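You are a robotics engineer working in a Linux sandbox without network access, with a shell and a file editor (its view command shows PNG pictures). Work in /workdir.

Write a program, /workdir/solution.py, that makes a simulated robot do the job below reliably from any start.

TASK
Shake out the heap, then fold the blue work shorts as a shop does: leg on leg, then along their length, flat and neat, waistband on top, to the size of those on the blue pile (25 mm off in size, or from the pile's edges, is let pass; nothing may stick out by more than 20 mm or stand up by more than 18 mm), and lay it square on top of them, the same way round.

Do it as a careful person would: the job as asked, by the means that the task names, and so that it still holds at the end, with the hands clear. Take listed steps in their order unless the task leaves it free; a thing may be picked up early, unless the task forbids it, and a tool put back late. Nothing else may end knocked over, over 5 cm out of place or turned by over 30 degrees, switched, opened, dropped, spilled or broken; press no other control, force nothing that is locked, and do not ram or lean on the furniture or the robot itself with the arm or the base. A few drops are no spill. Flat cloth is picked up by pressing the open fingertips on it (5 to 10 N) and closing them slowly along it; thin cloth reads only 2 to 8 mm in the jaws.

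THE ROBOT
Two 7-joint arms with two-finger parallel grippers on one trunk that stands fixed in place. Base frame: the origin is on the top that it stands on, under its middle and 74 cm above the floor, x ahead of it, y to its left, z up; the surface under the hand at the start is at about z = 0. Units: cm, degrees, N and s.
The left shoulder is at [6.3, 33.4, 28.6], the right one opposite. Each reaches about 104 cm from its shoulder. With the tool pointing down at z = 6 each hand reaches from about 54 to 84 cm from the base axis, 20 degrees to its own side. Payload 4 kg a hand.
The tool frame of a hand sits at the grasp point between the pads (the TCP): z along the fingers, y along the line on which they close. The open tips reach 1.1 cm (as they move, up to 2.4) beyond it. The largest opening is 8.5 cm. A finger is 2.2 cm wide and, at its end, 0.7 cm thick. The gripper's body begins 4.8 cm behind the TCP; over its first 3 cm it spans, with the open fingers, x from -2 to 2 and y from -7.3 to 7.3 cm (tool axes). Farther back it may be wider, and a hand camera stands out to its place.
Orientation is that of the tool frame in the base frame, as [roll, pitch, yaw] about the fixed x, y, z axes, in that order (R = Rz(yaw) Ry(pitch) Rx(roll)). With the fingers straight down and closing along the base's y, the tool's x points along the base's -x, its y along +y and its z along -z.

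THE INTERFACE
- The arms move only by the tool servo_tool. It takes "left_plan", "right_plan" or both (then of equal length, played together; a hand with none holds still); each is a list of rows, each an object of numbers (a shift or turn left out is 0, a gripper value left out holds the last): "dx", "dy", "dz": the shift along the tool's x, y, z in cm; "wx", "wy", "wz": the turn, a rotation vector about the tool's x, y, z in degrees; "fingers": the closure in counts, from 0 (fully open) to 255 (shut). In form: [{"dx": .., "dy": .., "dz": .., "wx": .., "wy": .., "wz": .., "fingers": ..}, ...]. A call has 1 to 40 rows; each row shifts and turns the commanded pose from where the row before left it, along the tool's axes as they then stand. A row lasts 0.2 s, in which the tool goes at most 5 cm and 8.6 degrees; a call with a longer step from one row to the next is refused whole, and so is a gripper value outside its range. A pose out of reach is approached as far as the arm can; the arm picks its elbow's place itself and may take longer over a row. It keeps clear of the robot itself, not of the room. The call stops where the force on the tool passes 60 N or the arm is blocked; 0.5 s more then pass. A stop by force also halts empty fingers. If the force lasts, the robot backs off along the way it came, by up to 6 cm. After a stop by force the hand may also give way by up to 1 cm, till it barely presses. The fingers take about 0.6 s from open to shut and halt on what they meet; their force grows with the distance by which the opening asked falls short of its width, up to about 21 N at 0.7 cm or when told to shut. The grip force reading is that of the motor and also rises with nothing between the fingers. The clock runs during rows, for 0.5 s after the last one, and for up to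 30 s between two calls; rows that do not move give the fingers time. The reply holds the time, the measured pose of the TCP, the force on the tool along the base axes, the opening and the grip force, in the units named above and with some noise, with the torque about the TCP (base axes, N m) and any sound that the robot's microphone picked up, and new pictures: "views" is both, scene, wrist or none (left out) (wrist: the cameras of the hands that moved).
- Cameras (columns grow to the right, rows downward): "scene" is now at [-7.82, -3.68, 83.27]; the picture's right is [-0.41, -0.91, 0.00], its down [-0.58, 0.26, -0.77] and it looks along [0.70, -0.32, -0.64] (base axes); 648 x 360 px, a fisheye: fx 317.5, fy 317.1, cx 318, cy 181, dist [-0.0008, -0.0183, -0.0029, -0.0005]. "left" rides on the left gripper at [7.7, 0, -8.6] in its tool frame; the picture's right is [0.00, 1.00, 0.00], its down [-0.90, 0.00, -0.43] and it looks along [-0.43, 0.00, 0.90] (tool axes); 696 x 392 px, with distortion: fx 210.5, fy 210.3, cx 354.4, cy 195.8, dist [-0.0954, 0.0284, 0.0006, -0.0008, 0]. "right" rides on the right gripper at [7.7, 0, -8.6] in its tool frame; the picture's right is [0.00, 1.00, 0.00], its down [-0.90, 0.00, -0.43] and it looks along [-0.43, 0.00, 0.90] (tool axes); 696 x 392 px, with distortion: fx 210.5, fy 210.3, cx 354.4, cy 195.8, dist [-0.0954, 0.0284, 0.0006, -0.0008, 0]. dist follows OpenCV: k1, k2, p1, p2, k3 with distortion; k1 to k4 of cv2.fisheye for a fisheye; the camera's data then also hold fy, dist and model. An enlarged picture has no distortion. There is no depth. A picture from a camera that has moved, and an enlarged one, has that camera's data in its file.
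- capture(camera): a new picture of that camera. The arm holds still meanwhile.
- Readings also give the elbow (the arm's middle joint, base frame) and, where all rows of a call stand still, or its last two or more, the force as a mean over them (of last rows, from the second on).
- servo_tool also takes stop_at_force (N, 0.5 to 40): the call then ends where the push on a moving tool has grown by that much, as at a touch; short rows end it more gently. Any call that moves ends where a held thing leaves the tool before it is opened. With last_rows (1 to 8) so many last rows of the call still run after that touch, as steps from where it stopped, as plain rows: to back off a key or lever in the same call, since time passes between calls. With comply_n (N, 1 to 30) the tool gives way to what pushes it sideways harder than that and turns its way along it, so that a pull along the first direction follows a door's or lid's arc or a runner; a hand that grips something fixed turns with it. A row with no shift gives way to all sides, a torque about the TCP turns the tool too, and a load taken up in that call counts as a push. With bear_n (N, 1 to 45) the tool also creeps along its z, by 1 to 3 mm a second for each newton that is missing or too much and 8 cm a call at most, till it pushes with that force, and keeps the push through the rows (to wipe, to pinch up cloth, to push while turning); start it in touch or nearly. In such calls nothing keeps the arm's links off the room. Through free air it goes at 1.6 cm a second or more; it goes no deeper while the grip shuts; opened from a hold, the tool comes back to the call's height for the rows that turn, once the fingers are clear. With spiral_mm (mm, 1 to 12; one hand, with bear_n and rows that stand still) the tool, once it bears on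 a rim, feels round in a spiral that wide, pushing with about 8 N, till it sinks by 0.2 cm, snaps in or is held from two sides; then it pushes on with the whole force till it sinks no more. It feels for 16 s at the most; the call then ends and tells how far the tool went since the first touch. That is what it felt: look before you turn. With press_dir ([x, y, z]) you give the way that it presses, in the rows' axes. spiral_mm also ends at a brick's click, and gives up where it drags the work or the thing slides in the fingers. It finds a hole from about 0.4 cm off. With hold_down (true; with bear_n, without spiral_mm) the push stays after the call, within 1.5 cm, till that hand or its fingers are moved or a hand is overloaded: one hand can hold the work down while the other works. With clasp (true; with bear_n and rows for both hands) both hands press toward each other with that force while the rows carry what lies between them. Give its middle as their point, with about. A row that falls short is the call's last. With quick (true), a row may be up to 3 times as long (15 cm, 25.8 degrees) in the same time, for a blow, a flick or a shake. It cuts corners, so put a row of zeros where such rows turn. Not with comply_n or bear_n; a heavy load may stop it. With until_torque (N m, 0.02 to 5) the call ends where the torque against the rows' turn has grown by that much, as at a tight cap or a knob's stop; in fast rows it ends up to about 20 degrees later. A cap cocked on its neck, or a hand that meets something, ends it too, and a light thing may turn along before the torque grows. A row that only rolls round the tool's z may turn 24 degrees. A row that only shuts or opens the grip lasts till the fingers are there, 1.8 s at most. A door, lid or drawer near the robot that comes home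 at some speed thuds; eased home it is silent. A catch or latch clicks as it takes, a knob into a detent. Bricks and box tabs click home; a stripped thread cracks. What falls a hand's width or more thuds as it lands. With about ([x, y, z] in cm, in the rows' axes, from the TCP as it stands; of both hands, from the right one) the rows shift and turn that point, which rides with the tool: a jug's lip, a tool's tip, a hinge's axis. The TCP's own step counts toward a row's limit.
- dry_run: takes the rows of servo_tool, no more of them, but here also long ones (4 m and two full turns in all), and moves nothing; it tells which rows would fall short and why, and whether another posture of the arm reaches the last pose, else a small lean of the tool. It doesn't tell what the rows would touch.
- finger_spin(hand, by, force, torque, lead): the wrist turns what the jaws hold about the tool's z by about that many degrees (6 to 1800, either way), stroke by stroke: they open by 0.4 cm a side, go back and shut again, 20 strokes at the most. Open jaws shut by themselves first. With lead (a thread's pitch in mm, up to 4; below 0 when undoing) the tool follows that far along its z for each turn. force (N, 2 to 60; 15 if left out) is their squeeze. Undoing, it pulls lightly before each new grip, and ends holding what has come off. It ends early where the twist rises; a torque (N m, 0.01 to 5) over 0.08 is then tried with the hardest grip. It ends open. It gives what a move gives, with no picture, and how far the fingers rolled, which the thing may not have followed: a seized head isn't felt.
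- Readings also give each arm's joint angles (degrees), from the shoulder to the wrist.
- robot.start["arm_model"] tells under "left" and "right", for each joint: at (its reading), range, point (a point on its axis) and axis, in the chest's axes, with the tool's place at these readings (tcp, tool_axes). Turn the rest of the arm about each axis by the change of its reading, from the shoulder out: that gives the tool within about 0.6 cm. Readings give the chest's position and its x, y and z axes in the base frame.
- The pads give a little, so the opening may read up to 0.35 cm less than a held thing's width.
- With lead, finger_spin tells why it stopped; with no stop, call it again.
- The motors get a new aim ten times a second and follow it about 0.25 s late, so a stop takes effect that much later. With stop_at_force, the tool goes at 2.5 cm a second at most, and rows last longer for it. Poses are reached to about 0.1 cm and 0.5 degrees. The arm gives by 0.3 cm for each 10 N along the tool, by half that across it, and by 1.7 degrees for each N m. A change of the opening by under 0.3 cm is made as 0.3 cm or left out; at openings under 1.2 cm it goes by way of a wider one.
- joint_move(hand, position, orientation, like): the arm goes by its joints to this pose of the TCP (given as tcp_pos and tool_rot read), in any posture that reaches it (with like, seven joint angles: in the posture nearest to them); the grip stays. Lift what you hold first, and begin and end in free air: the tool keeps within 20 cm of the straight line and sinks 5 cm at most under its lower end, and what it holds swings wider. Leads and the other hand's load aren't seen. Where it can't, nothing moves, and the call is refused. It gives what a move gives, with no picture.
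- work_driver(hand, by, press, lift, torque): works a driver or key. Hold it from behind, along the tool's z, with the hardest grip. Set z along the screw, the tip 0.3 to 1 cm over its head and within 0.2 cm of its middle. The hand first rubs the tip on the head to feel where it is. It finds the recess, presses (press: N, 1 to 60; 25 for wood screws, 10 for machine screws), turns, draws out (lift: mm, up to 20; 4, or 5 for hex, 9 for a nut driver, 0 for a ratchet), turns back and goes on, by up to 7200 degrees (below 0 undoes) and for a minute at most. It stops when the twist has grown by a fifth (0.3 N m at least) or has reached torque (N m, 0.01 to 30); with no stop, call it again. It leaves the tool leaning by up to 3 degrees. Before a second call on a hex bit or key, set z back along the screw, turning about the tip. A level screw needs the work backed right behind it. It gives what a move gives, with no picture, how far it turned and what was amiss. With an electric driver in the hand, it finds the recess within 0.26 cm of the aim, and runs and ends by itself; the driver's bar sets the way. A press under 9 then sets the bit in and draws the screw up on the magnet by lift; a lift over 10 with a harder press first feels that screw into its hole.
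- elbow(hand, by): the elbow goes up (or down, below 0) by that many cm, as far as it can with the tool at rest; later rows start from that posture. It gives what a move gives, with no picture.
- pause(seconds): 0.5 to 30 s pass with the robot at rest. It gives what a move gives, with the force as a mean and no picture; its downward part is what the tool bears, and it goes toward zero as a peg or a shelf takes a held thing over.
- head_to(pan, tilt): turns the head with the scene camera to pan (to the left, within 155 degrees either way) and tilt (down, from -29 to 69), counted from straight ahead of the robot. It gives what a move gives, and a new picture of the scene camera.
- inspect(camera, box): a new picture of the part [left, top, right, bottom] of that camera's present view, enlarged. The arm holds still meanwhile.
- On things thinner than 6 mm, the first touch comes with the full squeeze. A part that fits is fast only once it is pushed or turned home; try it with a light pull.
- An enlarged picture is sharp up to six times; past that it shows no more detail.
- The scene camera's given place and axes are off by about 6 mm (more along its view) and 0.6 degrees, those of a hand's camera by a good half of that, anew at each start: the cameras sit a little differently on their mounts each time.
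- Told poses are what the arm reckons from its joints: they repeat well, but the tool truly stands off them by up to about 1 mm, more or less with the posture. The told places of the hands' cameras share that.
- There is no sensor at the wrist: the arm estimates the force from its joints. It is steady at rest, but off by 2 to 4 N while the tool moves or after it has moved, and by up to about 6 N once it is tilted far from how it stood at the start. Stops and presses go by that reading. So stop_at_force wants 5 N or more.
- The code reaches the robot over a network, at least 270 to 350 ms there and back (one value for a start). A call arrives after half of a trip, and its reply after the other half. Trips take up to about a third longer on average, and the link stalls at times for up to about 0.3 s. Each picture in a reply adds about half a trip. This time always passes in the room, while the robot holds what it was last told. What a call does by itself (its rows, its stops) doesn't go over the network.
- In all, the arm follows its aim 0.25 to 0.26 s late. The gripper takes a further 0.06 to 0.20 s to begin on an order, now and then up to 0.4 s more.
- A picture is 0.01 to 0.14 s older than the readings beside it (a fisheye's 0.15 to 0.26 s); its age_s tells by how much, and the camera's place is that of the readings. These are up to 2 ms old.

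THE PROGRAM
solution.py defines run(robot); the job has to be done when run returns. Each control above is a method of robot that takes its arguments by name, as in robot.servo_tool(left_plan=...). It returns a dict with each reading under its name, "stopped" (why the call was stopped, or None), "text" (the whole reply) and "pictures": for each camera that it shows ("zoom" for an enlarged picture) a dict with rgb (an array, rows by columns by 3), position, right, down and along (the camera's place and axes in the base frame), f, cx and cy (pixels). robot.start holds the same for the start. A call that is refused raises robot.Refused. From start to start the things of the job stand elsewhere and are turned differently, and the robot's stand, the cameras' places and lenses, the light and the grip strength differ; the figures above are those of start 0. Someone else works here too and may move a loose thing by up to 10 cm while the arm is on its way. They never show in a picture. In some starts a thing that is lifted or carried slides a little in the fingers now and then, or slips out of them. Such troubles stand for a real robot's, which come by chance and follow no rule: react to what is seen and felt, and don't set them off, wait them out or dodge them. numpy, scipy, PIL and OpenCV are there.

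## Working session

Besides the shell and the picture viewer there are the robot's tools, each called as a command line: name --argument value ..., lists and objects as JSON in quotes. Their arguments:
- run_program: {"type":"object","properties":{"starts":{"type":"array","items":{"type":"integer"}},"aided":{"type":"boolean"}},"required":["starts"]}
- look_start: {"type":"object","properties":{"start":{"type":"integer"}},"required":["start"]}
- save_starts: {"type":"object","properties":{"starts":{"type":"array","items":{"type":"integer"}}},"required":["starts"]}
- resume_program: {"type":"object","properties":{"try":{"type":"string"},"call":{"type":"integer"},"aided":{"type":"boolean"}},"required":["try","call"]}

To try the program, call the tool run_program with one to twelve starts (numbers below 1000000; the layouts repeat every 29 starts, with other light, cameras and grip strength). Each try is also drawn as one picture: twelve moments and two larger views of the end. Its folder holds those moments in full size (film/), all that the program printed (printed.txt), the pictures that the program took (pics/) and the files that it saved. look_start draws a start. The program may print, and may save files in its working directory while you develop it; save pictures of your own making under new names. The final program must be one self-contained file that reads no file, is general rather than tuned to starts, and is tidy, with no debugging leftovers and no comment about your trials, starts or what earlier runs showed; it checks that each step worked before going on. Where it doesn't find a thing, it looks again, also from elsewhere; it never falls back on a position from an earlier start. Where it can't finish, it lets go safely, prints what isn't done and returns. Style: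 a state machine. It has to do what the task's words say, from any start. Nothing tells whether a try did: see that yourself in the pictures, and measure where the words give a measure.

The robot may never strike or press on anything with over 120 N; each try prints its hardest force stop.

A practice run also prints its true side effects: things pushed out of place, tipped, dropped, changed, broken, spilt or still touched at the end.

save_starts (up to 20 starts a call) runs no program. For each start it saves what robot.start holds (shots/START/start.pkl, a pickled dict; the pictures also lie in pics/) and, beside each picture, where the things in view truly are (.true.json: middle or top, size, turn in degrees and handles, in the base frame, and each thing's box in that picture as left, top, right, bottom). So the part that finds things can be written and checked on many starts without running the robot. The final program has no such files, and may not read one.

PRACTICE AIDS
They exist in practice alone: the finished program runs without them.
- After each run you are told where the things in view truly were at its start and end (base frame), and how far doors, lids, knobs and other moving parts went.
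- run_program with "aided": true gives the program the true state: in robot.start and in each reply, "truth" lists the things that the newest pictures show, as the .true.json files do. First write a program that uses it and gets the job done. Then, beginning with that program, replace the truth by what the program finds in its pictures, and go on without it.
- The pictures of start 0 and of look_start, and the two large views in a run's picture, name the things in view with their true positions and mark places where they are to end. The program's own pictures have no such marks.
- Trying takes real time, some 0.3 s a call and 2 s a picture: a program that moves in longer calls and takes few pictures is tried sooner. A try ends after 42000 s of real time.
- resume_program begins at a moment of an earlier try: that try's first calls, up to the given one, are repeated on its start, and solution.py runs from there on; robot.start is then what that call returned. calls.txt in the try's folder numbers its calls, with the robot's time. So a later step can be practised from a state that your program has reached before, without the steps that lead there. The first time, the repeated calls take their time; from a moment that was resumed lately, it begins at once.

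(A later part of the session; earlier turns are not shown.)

```bash
cd /workdir; cat src/c_eye*
```

```text
# ---------------------------------------------------------------- seeing

class View:
    """One picture seen from above: where it shows cloth, and what it can't show.

    Dark rods cover what lies behind them; behind white ones, only what is dark counts as cloth.
    """

    def __init__(self, picture, tone, z, dark_rods, white_rods=()):
        self.picture, self.z = picture, z
        self.light = np.log(picture["rgb"].astype("f4").mean(-1) + 10)
        blue, seen = plan_blueness(picture, z)
        post = (GRID[..., 0] < 12) & (abs(GRID[..., 1]) < 40)
        self.covered = ~seen | post | shadow(picture, dark_rods, z)
        self.hidden = self.covered | shadow(picture, white_rods, z)
        bluish = (blue > tone - 0.075) & (blue < tone + 0.1) & ~self.covered
        light, sure = self.light_at(GRID), bluish & ~self.hidden
        dark = light < (np.median(light[sure]) + 0.35 if sure.any() else 0)
        bluish = opened(sure | bluish & dark, 0.5)
        self.cloth = grown(opened(bluish & (blue > tone - 0.04), 0.5), 1.0) & bluish

    def light_at(self, points):
        return sample(self.picture, self.light, lifted(points, self.z))[0]

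    def cloth_at(self, points):
        return value_at(self.cloth.astype("f4"), points) > 0.5

    def seam(self, line, normals, offsets):
        """How plainly a thin dark seam runs beside a line, for each of its points and each offset."""
        step, rim = offsets[1] - offsets[0], 14
        wider = offsets[0] + step * np.arange(-rim, len(offsets) + rim)
        strip = self.light_at(line[:, None] + wider[:, None] * normals[:, None])
        along, across = np.meshgrid(RES * np.arange(-10, 11), step * np.arange(-rim, rim + 1), indexing="ij")
        best = 0
        for slope in np.arange(-0.16, 0.17, 0.08):
            x = (across - slope * along) / 0.15
            kernel = (x * x - 1) * np.exp(-x * x / 2 - along ** 2 / 3.4)
            kernel -= kernel.mean(1, keepdims=True)
            best = np.maximum(best, cv2.filter2D(strip, -1, 2 * kernel / abs(kernel).sum()))
        return best[:, rim:-rim]


class Eye:
    """The cameras, and what they have found of the table and the pile."""

    TILT = 52

    def __init__(self, robot, arms):
        self.robot, self.arms = robot, arms
        self.error = np.zeros(6)
        self.pile = None

    def aim(self, pan):
        self.wide = self.arms.read(self.robot.head_to(pan=pan, tilt=self.TILT))["pictures"]["scene"]

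    def enlarged(self, camera, wide, points):
        """A new picture of the part of a camera's wide one that holds the points."""
        pixels, _ = project(wide, np.asarray(points, float))
        size = wide["rgb"].shape[1::-1]
        box = np.r_[np.clip(pixels.min(0), 0, np.subtract(size, 20)), np.clip(pixels.max(0), 20, size)]
        reply = self.robot.inspect(camera=camera, box=[int(edge) for edge in box])
        seen_truth(reply)  #DEV
        return reply["pictures"]["zoom"]

    def calibrate(self):
        """Finds how the head camera sits, by looking at the shut jaws in known places."""
        sightings = []
        for x, y, z in ((34, 15, 12), (54, 24, 16)):
            poses = {}
            for hand in HANDS:
                tip = np.array([x, y * SIDE[hand], z], float)
                away = unit((tip - self.wide["position"])[:2])
                poses[hand] = np.r_[tip, bearing(away), -25 * away]
            self.arms.move(poses, poses, poses, fingers=255)
            for hand in HANDS:
                close = self.enlarged("scene", self.wide, poses[hand][:3] + 7 * np.r_[np.eye(3), -np.eye(3)])
                sightings.append(find_pads(close, self.arms.tcp(hand), self.arms.axes(hand)))
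        sightings = [pair for pair in sightings if pair is not None]
        if sightings:
            self.error = camera_error(self.wide, sightings)
        log('calib', len(sightings), self.error.round(2))  #DEV

    def survey(self):
        """Finds the table and the colour of the cloth."""
        self.backdrop = corrected(self.wide, self.error)
        wood, self.tone = tones(self.backdrop)
        hidden = self.head_view(self.wide, 0).hidden
        self.table = filled(find_table(self.backdrop, wood, hidden))
        self.on_wood = depth(self.table)
        self.in_sight = depth(self.table & ~hidden)

    def head_view(self, picture, z):
        return View(corrected(picture, self.error), self.tone, z, self.arms.grippers(), self.arms.links())

    def view(self, z=0.5):
        """A new view of the whole table."""
        reply = self.robot.capture(camera="scene")
        seen_truth(reply)  #DEV
        return self.head_view(reply["pictures"]["scene"], z)

    def around(self, points, margin, z=0.5):
        """A new, enlarged view of some places."""
        points = np.reshape(points, (-1, 1, 2)) + margin * np.r_[np.eye(2), -np.eye(2)]
        return self.head_view(self.enlarged("scene", self.wide, lifted(points.reshape(-1, 2), 0)), z)

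    def from_hand(self, point, z):
        """A view of some cloth from above, by the camera of the nearer hand."""
        arms = self.arms
        hand = min(HANDS, key=lambda hand: dist(point, shoulder(hand)[:2]))
        out = bearing(point - shoulder(hand)[:2])
        pose = min((aloft(hand, point - back * heading(out), 35, out) for back in range(0, 26, 2)),
                   key=lambda pose: dist(pose[:2] + (35 - z) * np.tan(np.radians(pose[4:])), point))
        arms.move(*arms.swing(arms.lift(20, [hand]), {hand: pose}), {hand: pose}, fingers=0)
        wide = self.robot.capture(camera=hand)["pictures"][hand]
        picture = self.enlarged(hand, wide, lifted(point + 25 * heading(np.arange(0, 360, 30)).T, z))
        tone = float(np.median(plan_blueness(picture, z)[0][dist(GRID, point) < 5]))
        view = View(picture, tone, z, arms.fingers(hand))
        arms.withdraw([hand])
        return view

    def search(self, find, z):
        """What find(view) finds, if need be with the head turned aside; or None."""
        found = find(self.view(z))
        for pan in (-25, 25):
            if found is None:
                self.aim(pan)
                found = find(self.view(z))
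                self.aim(0)
        return found

    def pieces(self, mask, least):
        """The parts of a mask that lie on the table, largest first."""
        return [part for part in blobs(mask, least) if area(part & self.table) > 0.3 * area(part)]

    def pile_in(self, view):
        """The pile's centre and angle, if some piece of cloth in a view has its outline; or None."""
        parts = self.pieces(view.cloth & ~view.hidden, 250)
        if self.pile is not None:
            parts = [part for part in parts if dist(GRID[part].mean(0), self.pile[0]) < 16]
        misfit, centre, angle = find_pile(view.picture, parts, view.hidden)
        log('pile', round(misfit, 3), np.round(centre, 1), round(angle, 1))  #DEV
        return (centre, angle) if misfit < 0.16 else None

    def note_pile(self, pile):
        self.pile = pile
        shape = placed(FOLDED, *pile)
        self.pile_top = filled(shape)
        self.pile_mask = grown(self.pile_top | filled(cast(self.wide, lifted(shape, PILE_TOP), 0)), 1.5)
        self.off_pile = -depth(self.pile_mask)
        self.room = np.minimum(self.in_sight, self.off_pile)

    def find_pile(self):
        """Looks for the pile with the head, and else with a hand over each piece of cloth."""
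        pile = self.search(self.pile_in, PILE_TOP)
        if pile is None:
            for part in self.pieces(self.view(PILE_TOP).cloth, 250):
                pile = pile or self.pile_in(self.from_hand(GRID[part].mean(0), PILE_TOP))
        if pile is None:
            raise Setback("the pile isn't in sight")
        self.note_pile(pile)

    def look_at_pile(self):
        """Looks closely where the pile now is; the hands must be free."""
        view = self.around([self.pile[0]], 30, PILE_TOP)
        pile = self.pile_in(view)
        if pile is None or area(self.pile_top & view.hidden) > 0.08 * area(self.pile_top):
            view = self.from_hand((pile or self.pile)[0], PILE_TOP)
            pile = self.pile_in(view) or pile
            show('pile', view, None, poly=placed(FOLDED, *(pile or self.pile)), z=PILE_TOP)  #DEV
        if pile is not None:
            self.note_pile(pile)

    def pile_moved(self, view):
        """Whether a view shows the pile elsewhere than it was; its new place is then noted."""
        pile = self.pile_in(view)
        if pile is None or dist(pile[0], self.pile[0]) < 3 and abs(wrap(pile[1] - self.pile[1])) < 10:
            return False
        self.note_pile(pile)
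        return True

    def free(self, points, margin):
        """Whether points all lie on the table, in sight and off the pile."""
        return bool(np.all(value_at(self.in_sight, points) > margin - 1.5)
                    and np.all(value_at(self.off_pile, points) > margin))

    def shorts_in(self, view):
        """The largest piece of cloth beside the pile in a view, or None."""
        beside = view.cloth & ~self.pile_mask
        parts = self.pieces(opened(beside, 0.75), 25)
        return binary_fill_holes(grown(parts[0], 1.0) & beside) if parts else None

    def shorts(self, view):
        """The shorts in a view, as far as they lie beside the pile."""
        mask = self.shorts_in(view)
        if mask is None:
            raise Setback("the shorts aren't where they were laid")
        return mask

    def shorts_uncut(self, view):
        """The shorts in a view, together with the pile if they touch it."""
        beside = self.shorts(view)
        return binary_fill_holes(max(blobs(opened(view.cloth, 0.75), 20), key=lambda part: area(part & beside)))

    def hanging_length(self, view, hand):
        """How far the cloth hangs down from a hand, seen on an upright plane through it."""
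        picture, (x, y, top) = view.picture, self.arms.poses[hand][:3]
        across = heading(bearing((x, y) - picture["position"][:2]) + 90)
        heights, offsets = np.arange(8, top - 22, 0.5), np.arange(-12, 12.1, 0.5)
        plane = np.array([lifted((x, y) + offsets[:, None] * across, z) for z in heights])
        now, before = (sample(p, blueness(p), plane)[0] for p in (picture, self.backdrop))
        behind = cast(picture, plane, 0)
        wood = (value_at(self.on_wood, behind) > 1) & (behind[..., 0] < CORNER[0])
        cloth = ((abs(now - self.tone) < 0.06) & (wood | (before < now - 0.05))
                 & (value_at(self.off_pile, behind) > 0))
        rows = np.flatnonzero(cv2.erode(cloth.astype("u1"), np.ones((3, 3))).any(1))
        return float(top - heights[rows[0]]) if len(rows) else 28.0


# ---------------------------------------------------------------- reading the shorts

class Spot:
    """A frame on the table in which the shorts lie, or are to lie."""

    def __init__(self, origin, angle, cost=0.0):
        self.origin, self.angle, self.cost = origin, float(angle), cost
        self.way = heading(angle)

    def at(self, u, v):
        return placed(np.stack(np.broadcast_arrays(u, v), -1), self.origin, self.angle)

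    def local(self, points):
        return local(points, self.origin, self.angle)


def front(points, along):
    """The middling least first coordinate of the points, over steps along the second axis."""
    return float(np.median([points[abs(points[:, 1] - v) < 0.3, 0].min(initial=99) for v in along]))


def tail_grip(mask, way, keen, light=False):
    """A pinch at the corner of the cloth that points a given way; a light one takes the top layer alone.

    A right-angled corner counts as lying keen cm farther out than it does.
    """
    kernel = disc(4).astype("f4")
    cover = cv2.filter2D(mask.astype("f4"), -1, kernel / kernel.sum())
    points = GRID[mask]
    apex = points[(points @ way - 4 * keen * np.maximum(cover[mask], 0.2)).argmax()]
    inward = unit(points[dist(points, apex) < 6].mean(0) - apex)
    inset, opening = (3.6, LIGHT_PINCH) if light else (2.4, 6.0)
    return Grip(apex + inset * inward, bearing(inward), opening)


class Band:
    """The longest straight piece of waistband, known by its seam, along the border of some cloth.

    The cloth runs on from it roughly along the given angle. It is cornered if
    it ends in two true corners, and whole if these are the waist's width apart.
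    """

    def __init__(self, view, mask, ignored, angle):
        rim, normals = border(mask)
        plain = median_filter(view.seam(rim, normals, np.arange(3.2, 6.1, 0.08)).max(1), 9, mode="wrap")
        marked = (plain > 0.035) & (value_at((ignored | grown(view.covered, 2)).astype("f4"), rim) < 0.5)
        best = np.zeros(len(rim), bool)
        for way in heading(angle + np.arange(-40, 41, 5)).T:
            facing = marked & (normals @ way > 0.88)
            for u in np.unique(np.round(rim[facing] @ way)):
                best = max(best, facing & (abs(rim @ way - u) < 2), key=np.sum)
        self.length = float(dist(rim, np.roll(rim, 1, 0))[best].sum())
        self.corners, self.cornered, self.whole = {}, False, False
        log('band', round(self.length, 1))  #DEV
        if self.length < 8:
            return
        facing = np.degrees(np.arctan2(normals[:, 1], normals[:, 0]))
        turn = wrap(np.roll(facing, -10) - np.roll(facing, 10))
        way, points, turns = unit(normals[best].mean(0)), GRID[mask], []
        for hand in HANDS:
            out = SIDE[hand] * heading(bearing(way) + 90)
            end = (np.where(best, rim @ out, -np.inf).argmax() + np.arange(-24, 25)) % len(rim)
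            sharpest = end[turn[end].argmax()]
            near = points[dist(points, rim[sharpest]).argsort()[:150]]
            self.corners[hand] = near[(near @ (out - way)).argmax()]
            turns.append(turn[sharpest])
        left, right = self.corners.values()
        self.middle, self.width, self.angle = (left + right) / 2, dist(left, right), bearing(left - right) - 90
        if self.length > 20 and self.width < WAIST + 2.6:
            self.cornered = min(turns) > 48 and self.width > WAIST - 6.5
            self.whole = self.width > WAIST - (3.1 if self.cornered else 1.1)
        log('  width %.1f turns %s off %.0f cornered %s whole %s' % (self.width, np.round(turns), wrap(self.angle - angle), self.cornered, self.whole))  #DEV


def band_seam(view, spot):
    """How plain the seam across a halved waist is, and how far from the spot's origin its two ends run."""
    vs, us = np.arange(3, 15.1, RES), np.arange(1.5, 12, 0.08)
    plain = view.seam(spot.at(0, vs), np.tile(spot.way, (len(vs), 1)), us)
    plain = cv2.dilate(plain, np.ones((1, 5)))
    return max((np.median(plain[np.arange(len(vs)), np.linspace(a, b, len(vs)).round().astype(int)]), us[a], us[b])
               for a in range(0, len(us), 2) for b in range(max(a - 40, 0), min(a + 41, len(us)), 2))


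def gap_at(view, spot, u, v):
    """The middle and the width of the bare wood that lies near v across a spot at u."""
    vs = v + np.arange(-12, 12.1, RES)
    cloth = view.cloth_at(spot.at(u, vs))
    bare = vs[~cloth & (abs(vs - v) < 4)]
    if len(bare) < 2:
        return v, 0.0
    inside = bare[abs(bare - v).argmin()]
    right, left = vs[cloth & (vs < inside)].max(initial=vs[0]), vs[cloth & (vs > inside)].min(initial=vs[-1])
    return (right + left) / 2, left - right


def leg_ends(view, spot):
    """Where the gap between two open legs runs, and how far from the waist each ends beside it; or None."""
    v, width = gap_at(view, spot, 36, 0)
    if not 0 < width < 13 or abs(v) > 4 or gap_at(view, spot, 21, v)[1] > 0:
        return None
    us, ends = np.arange(36, 52, RES), []
    for side in (-1, 1):
        lanes = v + side * (width / 2 + np.arange(2.5, 5.6, 0.5))
        bare = ~view.cloth_at(spot.at(us[:, None], lanes))
        ends.append(float(np.median(us[np.r_[bare[:-1], [lanes == lanes]].argmax(0)])))
    return v, ends
```

```bash
cd /workdir; cat src/d_plan*; cat src/z_dev*; cat src/variants*
```

```text
# ---------------------------------------------------------------- where to work

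SPOTS = np.stack(np.meshgrid(np.arange(14, 86.0, 1.5), np.arange(-63, 66.0, 1.5)), -1).reshape(-1, 2)


@functools.lru_cache(maxsize=None)
def lean_table(z):
    """The outward lean that the tips need at a height, by distance from the shoulder and way of leaning."""
    amounts = np.arange(-60, 81.0, 2)
    tips = shoulder("left") * [1, 1, 0] + lifted(np.arange(0.5, 130)[:, None] * [1, 0], z)
    leans = heading(np.arange(0, 91, 5)).T[:, None] * amounts[:, None]
    costs = 30 * posture("left", tips[:, None, None], leans)[0] + abs(amounts)
    return np.minimum(costs.min(-1), 150) * np.sign(amounts[costs.argmin(-1)] + 0.1)


def lean_needed(hand, points, z, yaw):
    """The lean of a hand at points; given a yaw, it may lean only along that."""
    d = points - shoulder(hand)[:2]
    out = np.degrees(np.arctan2(d[:, 1], d[:, 0]))
    off = 0 * out if yaw is None else wrap(yaw - out, 180)
    amount = lean_table(z)[np.minimum(np.hypot(*d.T), 129).astype(int), np.round(abs(off) / 5).astype(int)]
    return (amount * heading(out + off)).T


def effort(hand, points, z=1, yaw=None):
    """The cost of having a hand at points."""
    lean, (x, y) = np.hypot(*lean_needed(hand, points, z, yaw).T), points.T
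    ease = (lean / 16) ** 2 if yaw is not None else (lean / (26 + 0.4 * z)) ** 4
    return (ease + 0.5 * short_of(dist(points, shoulder(hand)[:2]), 27)
            + short_of(dist(points, shoulder(OTHER[hand])[:2]), 22)
            + 0.2 * short_of(x, 22) + 2 * short_of(x, 17) + short_of(64, abs(y)))


def efforts(places, z=1, yaw=None):
    """The cost of having both hands at places by hand, with the arms clear of each other."""
    clear, wrists = [], []
    for hand in HANDS:
        root = shoulder(OTHER[hand])[:2]
        arm, tip = places[OTHER[hand]] - root, places[hand] - root
        clear.append(SIDE[hand] * (arm[:, 0] * tip[:, 1] - arm[:, 1] * tip[:, 0]) / (np.hypot(*arm.T) + 1e-9))
        wrists.append(places[hand] - HAND * np.radians(lean_needed(hand, places[hand], z, yaw)))
    return (sum(effort(hand, places[hand], z, yaw) for hand in HANDS)
            + 1.5 * short_of(np.maximum(*clear), 18) + 1.5 * short_of(dist(*wrists), 16))


def abreast(at, u, span):
    return {hand: at(u, SIDE[hand] * span / 2) for hand in HANDS}


def endwise(at, v, waist_hand):
    """The hands' places on the shorts' middle line, one at the waist and one at the hems."""
    return {waist_hand: at(2.2, v), OTHER[waist_hand]: at(LENGTH - 3.2, v)}


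def best_spots(cost, angles):
    """For each angle the spot with the least cost(at, angle); at(u, v) is that point of each choice."""
    spots = []
    for angle in angles:
        costs = cost(lambda u, v: SPOTS + placed((u, v), (0, 0), angle), angle)
        spots.append(Spot(SPOTS[costs.argmin()], angle, costs.min()))
    return spots


def turning(a, b):
    turn = abs(wrap(a - b))
    return 0.01 * turn + 0.05 * short_of(60, turn) + 0.5 * short_of(110, turn)


class Plan:
    """Where each step is done: on bare wood, in sight and in easy reach."""

    def __init__(self, eye):
        self.eye = eye
        self.tail = {hand: min(best_spots(functools.partial(self.tail_cost, hand),
                                          SIDE[hand] * np.arange(0, 131, 10)), key=lambda spot: spot.cost)
                     for hand in HANDS}
        angles = np.arange(-110, 111, 5)
        band = [(-lag, v) for lag in (28, 32, 36) for v in (-19, -9, 0, 9, 19)]
        pairs = best_spots(functools.partial(self.pair_cost, band), angles)
        choices = []
        for hand in HANDS:
            halves = best_spots(functools.partial(self.halved_cost, hand), angles)
            for wide in best_spots(functools.partial(self.open_cost, hand), angles):
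                def total(spot):
                    return spot.cost + turning(spot.angle, wide.angle)
                pair, halved = min(pairs, key=total), min(halves, key=total)
                choices.append((wide.cost + total(pair) + total(halved), hand, pair, wide, halved))
        _, self.waist_hand, self.pair, self.open, self.halved = min(choices, key=lambda choice: choice[0])
        log('plan', self.waist_hand, *[(s.origin.round().tolist(), s.angle, round(float(s.cost), 1)) for s in (*self.tail.values(), self.pair, self.open, self.halved)])  #DEV

    def tight(self, points, margin):
        return short_of(value_at(self.eye.room, points), margin)

    def overhang(self, points, margin):
        return short_of(value_at(self.eye.on_wood, points), margin)

    def near_pile(self, points, margin):
        return short_of(value_at(self.eye.off_pile, points), margin)

    def tail_cost(self, holder, at, angle):
        """The shorts hang over the origin and are trailed along the first axis."""
        eye = np.asarray(self.eye.wide["position"])[:2]
        start, tail, end = at(0, 0), at(14, 0), at(TRAIL_PATH[-1][0], 0)
        behind = sum(self.near_pile(eye + k * (start - eye), 5) for k in (1.2, 1.4, 1.6))
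        return (self.tight(at(4, 0), 8) + 2 * self.tight(tail, 9) + self.tight(tail, 12) + self.tight(at(24, 0), 8)
                + 0.3 * behind + self.overhang(at(30, 0), 10) + 0.1 * self.overhang(end, 0)
                + 0.2 * self.near_pile(at(34, 0), 6)
                + effort(holder, start, 79) + efforts({holder: end, OTHER[holder]: tail}, 30)
                + effort(OTHER[holder], tail, 1, angle) + short_of(tail[:, 0], 30) + short_of(start[:, 0], 28)
                + 0.02 * abs(angle - 70 * SIDE[holder]))

    def pair_cost(self, marks, at, angle):
        """The hands end abreast of the origin; what hangs from them lands behind it, on the marks."""
        lands = 8 * sum(self.tight(at(u, v), 4.5) for u, v in marks) / len(marks)
        lands += 0.08 * sum(self.near_pile(at(-18, v), 0) for v in (-18, 0, 18))
        lag = -np.mean(marks, axis=0)[0]
        regrips = sum(efforts({hand: at(-34, 12 * SIDE[hand]), OTHER[hand]: at(0, -26 * SIDE[hand])})
                      for hand in HANDS)
        return (lands + sum(0.3 * self.overhang(at(0, v), -4) for v in (-26, 26)) + self.overhang(at(0, 0), 5)
                + efforts(abreast(at, 0, 52), 10) + efforts(abreast(at, -PAIR_PATH[0][0], 52), 50)
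                + efforts(abreast(at, -lag, 33), 1, angle) + 0.3 * regrips)

    def pair_for(self, marks):
        """The best spot for cloth that is known to land on these marks."""
        spot = min(best_spots(functools.partial(self.pair_cost, marks), np.arange(-70, 71, 10)),
                   key=lambda spot: spot.cost + turning(spot.angle, self.open.angle))
        log('pair', np.round(np.mean(marks, 0)), spot.origin, spot.angle, round(spot.cost, 1))  #DEV
        return spot

    def open_cost(self, waist_hand, at, angle):
        """The origin is the middle of the waistband; the legs lie along the first axis."""
        lands = (sum(self.tight(at(1, v), 3) for v in (-19, -10, 0, 10, 19))
                 + sum(2 * self.tight(at(LENGTH - 1, v), 3) + self.tight(at(28, v / 2), 4) for v in (-7, 7))
                 + sum(0.3 * self.overhang(at(u, v), -3) + 0.15 * self.near_pile(at(u, v), -2)
                       for u in (25, 43) for v in (-27, -16, 16, 27)))
        return (lands + 0.5 * efforts(abreast(at, 2, 31), 1, angle) + efforts(abreast(at, 48, 31), 46)
                + efforts(endwise(at, 0, waist_hand), 1, angle))

    def halved_cost(self, waist_hand, at, angle):
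        """The origin is the waist end of the middle fold; the side seams lie to the left."""
        lands = (sum(2 * self.tight(at(u, v), 2.5) for u, v in ((0, 0), (0, 19), (13, 0), (13, 22), (26, 0), (26, 26)))
                 + sum(0.3 * self.tight(at(u, v), 1.5) + 0.7 * self.tight(at(u, v), -5) + self.near_pile(at(u, v), -1)
                       for u in (36, LENGTH) for v in (2, 15, 28))
                 + 0.2 * self.near_pile(at(38, 34), 0))
        return (lands + 0.7 * efforts(endwise(at, 0, waist_hand), 1, angle)
                + efforts(endwise(at, 32, waist_hand), 30)
                + efforts({"left": at(CROSS_FOLD, 24), "right": at(CROSS_FOLD, 2.5)}, 1, angle + 90)
                + turning(angle, self.eye.pile[1] - 90))


# ---- development hooks
import os, time, traceback
_D = {'n': 0, 't0': time.time(), 'truth': None, 'f': None}
def log(*a):
    _D['f'] = _D['f'] or open('log.txt', 'w'); _D['f'].write(' '.join(map(str, a)) + '\n'); _D['f'].flush()
def seen_truth(reply):
    for t in reply.get('truth') or []:
        if t['name'] == 'blue work shorts': _D['truth'] = t
        if t['name'].startswith('folded') and t['centre'][2] > 1.8 and _D['job'].eye.pile:
            a = _D['job'].eye.pile[1]; _D['pile'] = np.array(t['centre'][:2]), a + wrap(t['yaw'] - a, 180)
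def note(tag):
    L = _D['job'].arms.reply; P = _D['job'].arms.poses
    log(tag, 't', L['time'], 'cpu', round(time.time() - _D['t0']), *[f"| {h[0]} {P[h].round(1).tolist()} F{np.round(L[h+'_ft_force']).astype(int).tolist()} w{L[h+'_width']} J{np.round(L[h+'_joint angles']).astype(int).tolist()}".replace(', ', ',') for h in HANDS])
def tell():
    t = _D['truth']
    if t: log('   T', t['own_corners'], 'neck', t['neck'], 'top', t['top_z'], 'open', t['lies_open'], 'box', [c[:2] for c in t['corners']])
def show(tag, view, mask, pts=(), grips=None, poly=None, z=0.5):
    _D['n'] += 1; p = view.picture; S = 2
    G = cv2.resize(GRID.astype('f4'), None, fx=S, fy=S, interpolation=cv2.INTER_LINEAR)
    im, ok = sample(p, p['rgb'], lifted(G, z)); im = np.clip(im * (125 / np.median(im[ok])), 0, 255).astype('u1')
    c = lambda q: tuple(int(v) for v in cell(q) * S + 0.5)
    if mask is not None:
        cv2.drawContours(im, [k * S for k in cv2.findContours(mask.astype('u1'), 0, 1)[0]], -1, (0, 200, 0), 1)
    for q in pts: cv2.circle(im, c(q), 4, (255, 0, 255), 1)
    for g in (grips or {}).values():
        q, yaw = g.place, g.yaw
        for s in (1, -1):
            m = q + s * g.opening / 2 * heading(yaw + 90); cv2.line(im, c(m - 1.1 * heading(yaw)), c(m + 1.1 * heading(yaw)), (255, 255, 255), 2)
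    if poly is not None: cv2.polylines(im, [np.array([c(q) for q in poly])], True, (255, 80, 80), 1)
    if _D['truth']:
        for i, q in enumerate(_D['truth']['own_corners']): cv2.circle(im, c(q[:2]), 2, (255, 0, 0) if i < 2 else (255, 255, 0), -1)
    m = mask if mask is not None and mask.any() else filled(poly)
    mid = (GRID[m].min(0) + GRID[m].max(0)) / 2; x, y = c(mid); H = 280 if tag not in ('final', 'placed', 'pile', 'done') else 190
    im = cv2.copyMakeBorder(im, H, H, H, H, 0)[y:y + 2 * H, x:x + 2 * H]
    cv2.imwrite('v%02d_%s.jpg' % (_D['n'], tag), im[..., ::-1]); note('show ' + tag); tell()
def side_look(job, tag):
    a = job.arms; mid = (a.poses['left'][:3] + a.poses['right'][:3]) / 2 - [0, 0, 12]
    p = job.eye.enlarged('scene', job.eye.wide, mid + 24 * np.r_[np.eye(3), -np.eye(3)]); _D['n'] += 1
    cv2.imwrite('v%02d_%s.jpg' % (_D['n'], tag), p['rgb'][..., ::-1]); note(tag); tell()
def final_look(job, tag):
    c, a = job.eye.pile; v = job.eye.around([c], 27, z=4.2)
    show(tag, v, None, poly=placed([(-15.85, -13.9), (15.85, -13.9), (15.85, 13.9), (-15.85, 13.9)], c, a), z=4.2)
    t = _D['truth']
    c, a = _D.get('pile') or (c, a)
    if t:
        log('FINAL', tag, 'own', local(np.array(t['own_corners'] + [t['neck']])[:, :2], c, a).round(1).tolist(), 'z', [q[2] for q in t['own_corners']], 'top', t['top_z'], 'quad', local(np.array(t['corners'])[:, :2], c, a).round(1).tolist())
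VAR = {}
def begin(job):
    _D['job'] = job; st = int(os.getcwd().split('start')[-1]); job.random = np.random.default_rng(st)
    VAR.update(VARIANTS.get(st, VARIANTS['*'])); log('VAR', VAR)
_run = run
def run(robot):
    try: _run(robot)
    except Exception: log(traceback.format_exc()); raise
BASE = dict(limit=600, quit=1, hstretch=0.7, hfit=0.13, hseam=1.9, hstrip=5.2, fshake=5, pat=0.15)
VARIANTS = {'*': BASE}
```

```bash
cd /workdir; sed -n 60,172p src/b_arms.py
```

```text
def level(hand, xy, z, yaw):
    """A pose with both fingertips at the height z, leaning no more than the reach needs.

    A hand that must lean far stays higher, so that no other part of it comes lower.
    """
    pose = eased(hand, np.r_[xy, z, yaw, 0, 0], heading(yaw))
    if np.hypot(*pose[4:]) > 50 or posture(hand, pose[:3], pose[4:])[0] > 0.5:
        pose = aloft(hand, xy, z, yaw)
    up = tool_axes(pose)[2]
    pose[2] += max(1.1 * np.hypot(*up[:2]), -(BULGES @ up).min() - 0.5)
    return pose


def raised(pose, by):
    return pose + [0, 0, by, 0, 0, 0]


def shifted(pose, by):
    return pose + np.r_[by, 0, 0, 0, 0]


def closure(opening):
    return int(round(255 * (1 - opening / 8.5)))


class Setback(Exception):
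    """A step didn't work; the cloth has to be taken up afresh."""


class Arms:
    """The two arms, moved along poses."""

    def __init__(self, robot):
        self.robot = robot
        self.poses = {}
        self.shut = dict.fromkeys(HANDS, False)
        self.latest = None      # the hand that pinched last
        self.read(robot.start)

    def read(self, reply):
        self.reply = reply
        for hand in HANDS:
            axes = self.axes(hand)
            tip = self.tcp(hand) + TIP * axes[:, 2]
            lean = np.degrees(np.arccos(np.clip(-axes[2, 2], -1, 1))) * unit(axes[:2, 2])
            yaw = bearing((tool_axes([0, 0, 0, 0, *lean]) @ DOWN).T @ axes[:, 0])
            out = bearing(tip - shoulder(hand))
            self.poses[hand] = np.r_[tip, out + wrap(yaw - out), lean]
        return reply

    def tcp(self, hand):
        return np.array(self.reply[hand + "_tcp_pos"], float)

    def axes(self, hand):
        return Rotation.from_euler("xyz", self.reply[hand + "_tool_rot"], degrees=True).as_matrix()

    def xy(self, hand):
        return self.poses[hand][:2]

    def yaw(self, hand):
        return self.poses[hand][3]

    def width(self, hand):
        return self.reply[hand + "_width"]

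    def holds(self, hand):
        return self.shut[hand] and self.width(hand) > 0.12

    def span(self):
        return float(dist(self.poses["left"][:3], self.poses["right"][:3]))

    def links(self):
        """The arms' white links as rods (end, end, radius)."""
        rods = []
        for hand in HANDS:
            top, elbow = shoulder(hand), np.array(self.reply[hand + "_elbow"], float)
            wrist, flange = self.tcp(hand) - np.outer((31, 18), self.axes(hand)[:, 2])
            rods += [(top * [1, 1, 0], top, 6), (top, elbow, 7), (elbow, wrist, 6), (wrist, flange, 5.5)]
        return rods

    def grippers(self):
        """The dark grippers, with their cameras, as rods."""
        rods = []
        for hand in HANDS:
            tcp, (front, _, along) = self.tcp(hand), self.axes(hand).T
            palm = tcp - 9 * along
            rods += [(tcp - 18 * along, palm, 5.5), (palm, palm + 7 * front, 4), (palm, tcp, 3)]
        return rods

    def fingers(self, hand):
        """The open fingers as rods."""
        tcp, (_, across, along) = self.tcp(hand), self.axes(hand).T
        return [(tcp + side * 5 * across + 1.5 * along, tcp + side * 6 * across - 6 * along, 2)
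                for side in (1, -1)] + [(tcp - 6 * along - 5 * across, tcp - 6 * along + 5 * across, 2.5)]

    def rows(self, hand, poses, fingers):
        place, axes, rows = self.tcp(hand), self.axes(hand), []
        for i, pose in enumerate(poses):
            to_axes = tool_axes(pose)
            to_place = pose[:3] - TIP * to_axes[:, 2]
            turn = Rotation.from_matrix(axes.T @ to_axes).as_rotvec(degrees=True)
            row = dict(zip(("dx", "dy", "dz", "wx", "wy", "wz"),
                           map(float, np.r_[axes.T @ (to_place - place), turn])))
            if fingers is not None:
                counts = np.atleast_1d(fingers)
                row["fingers"] = int(counts[min(i, len(counts) - 1)])
                self.shut[hand] = row["fingers"] == 255
            rows.append(row)
            place, axes = to_place, to_axes
        return rows

    def play(self, paths, fingers=None, **options):
        """Runs one row for each pose. Fingers: counts for all hands, or by hand."""
```

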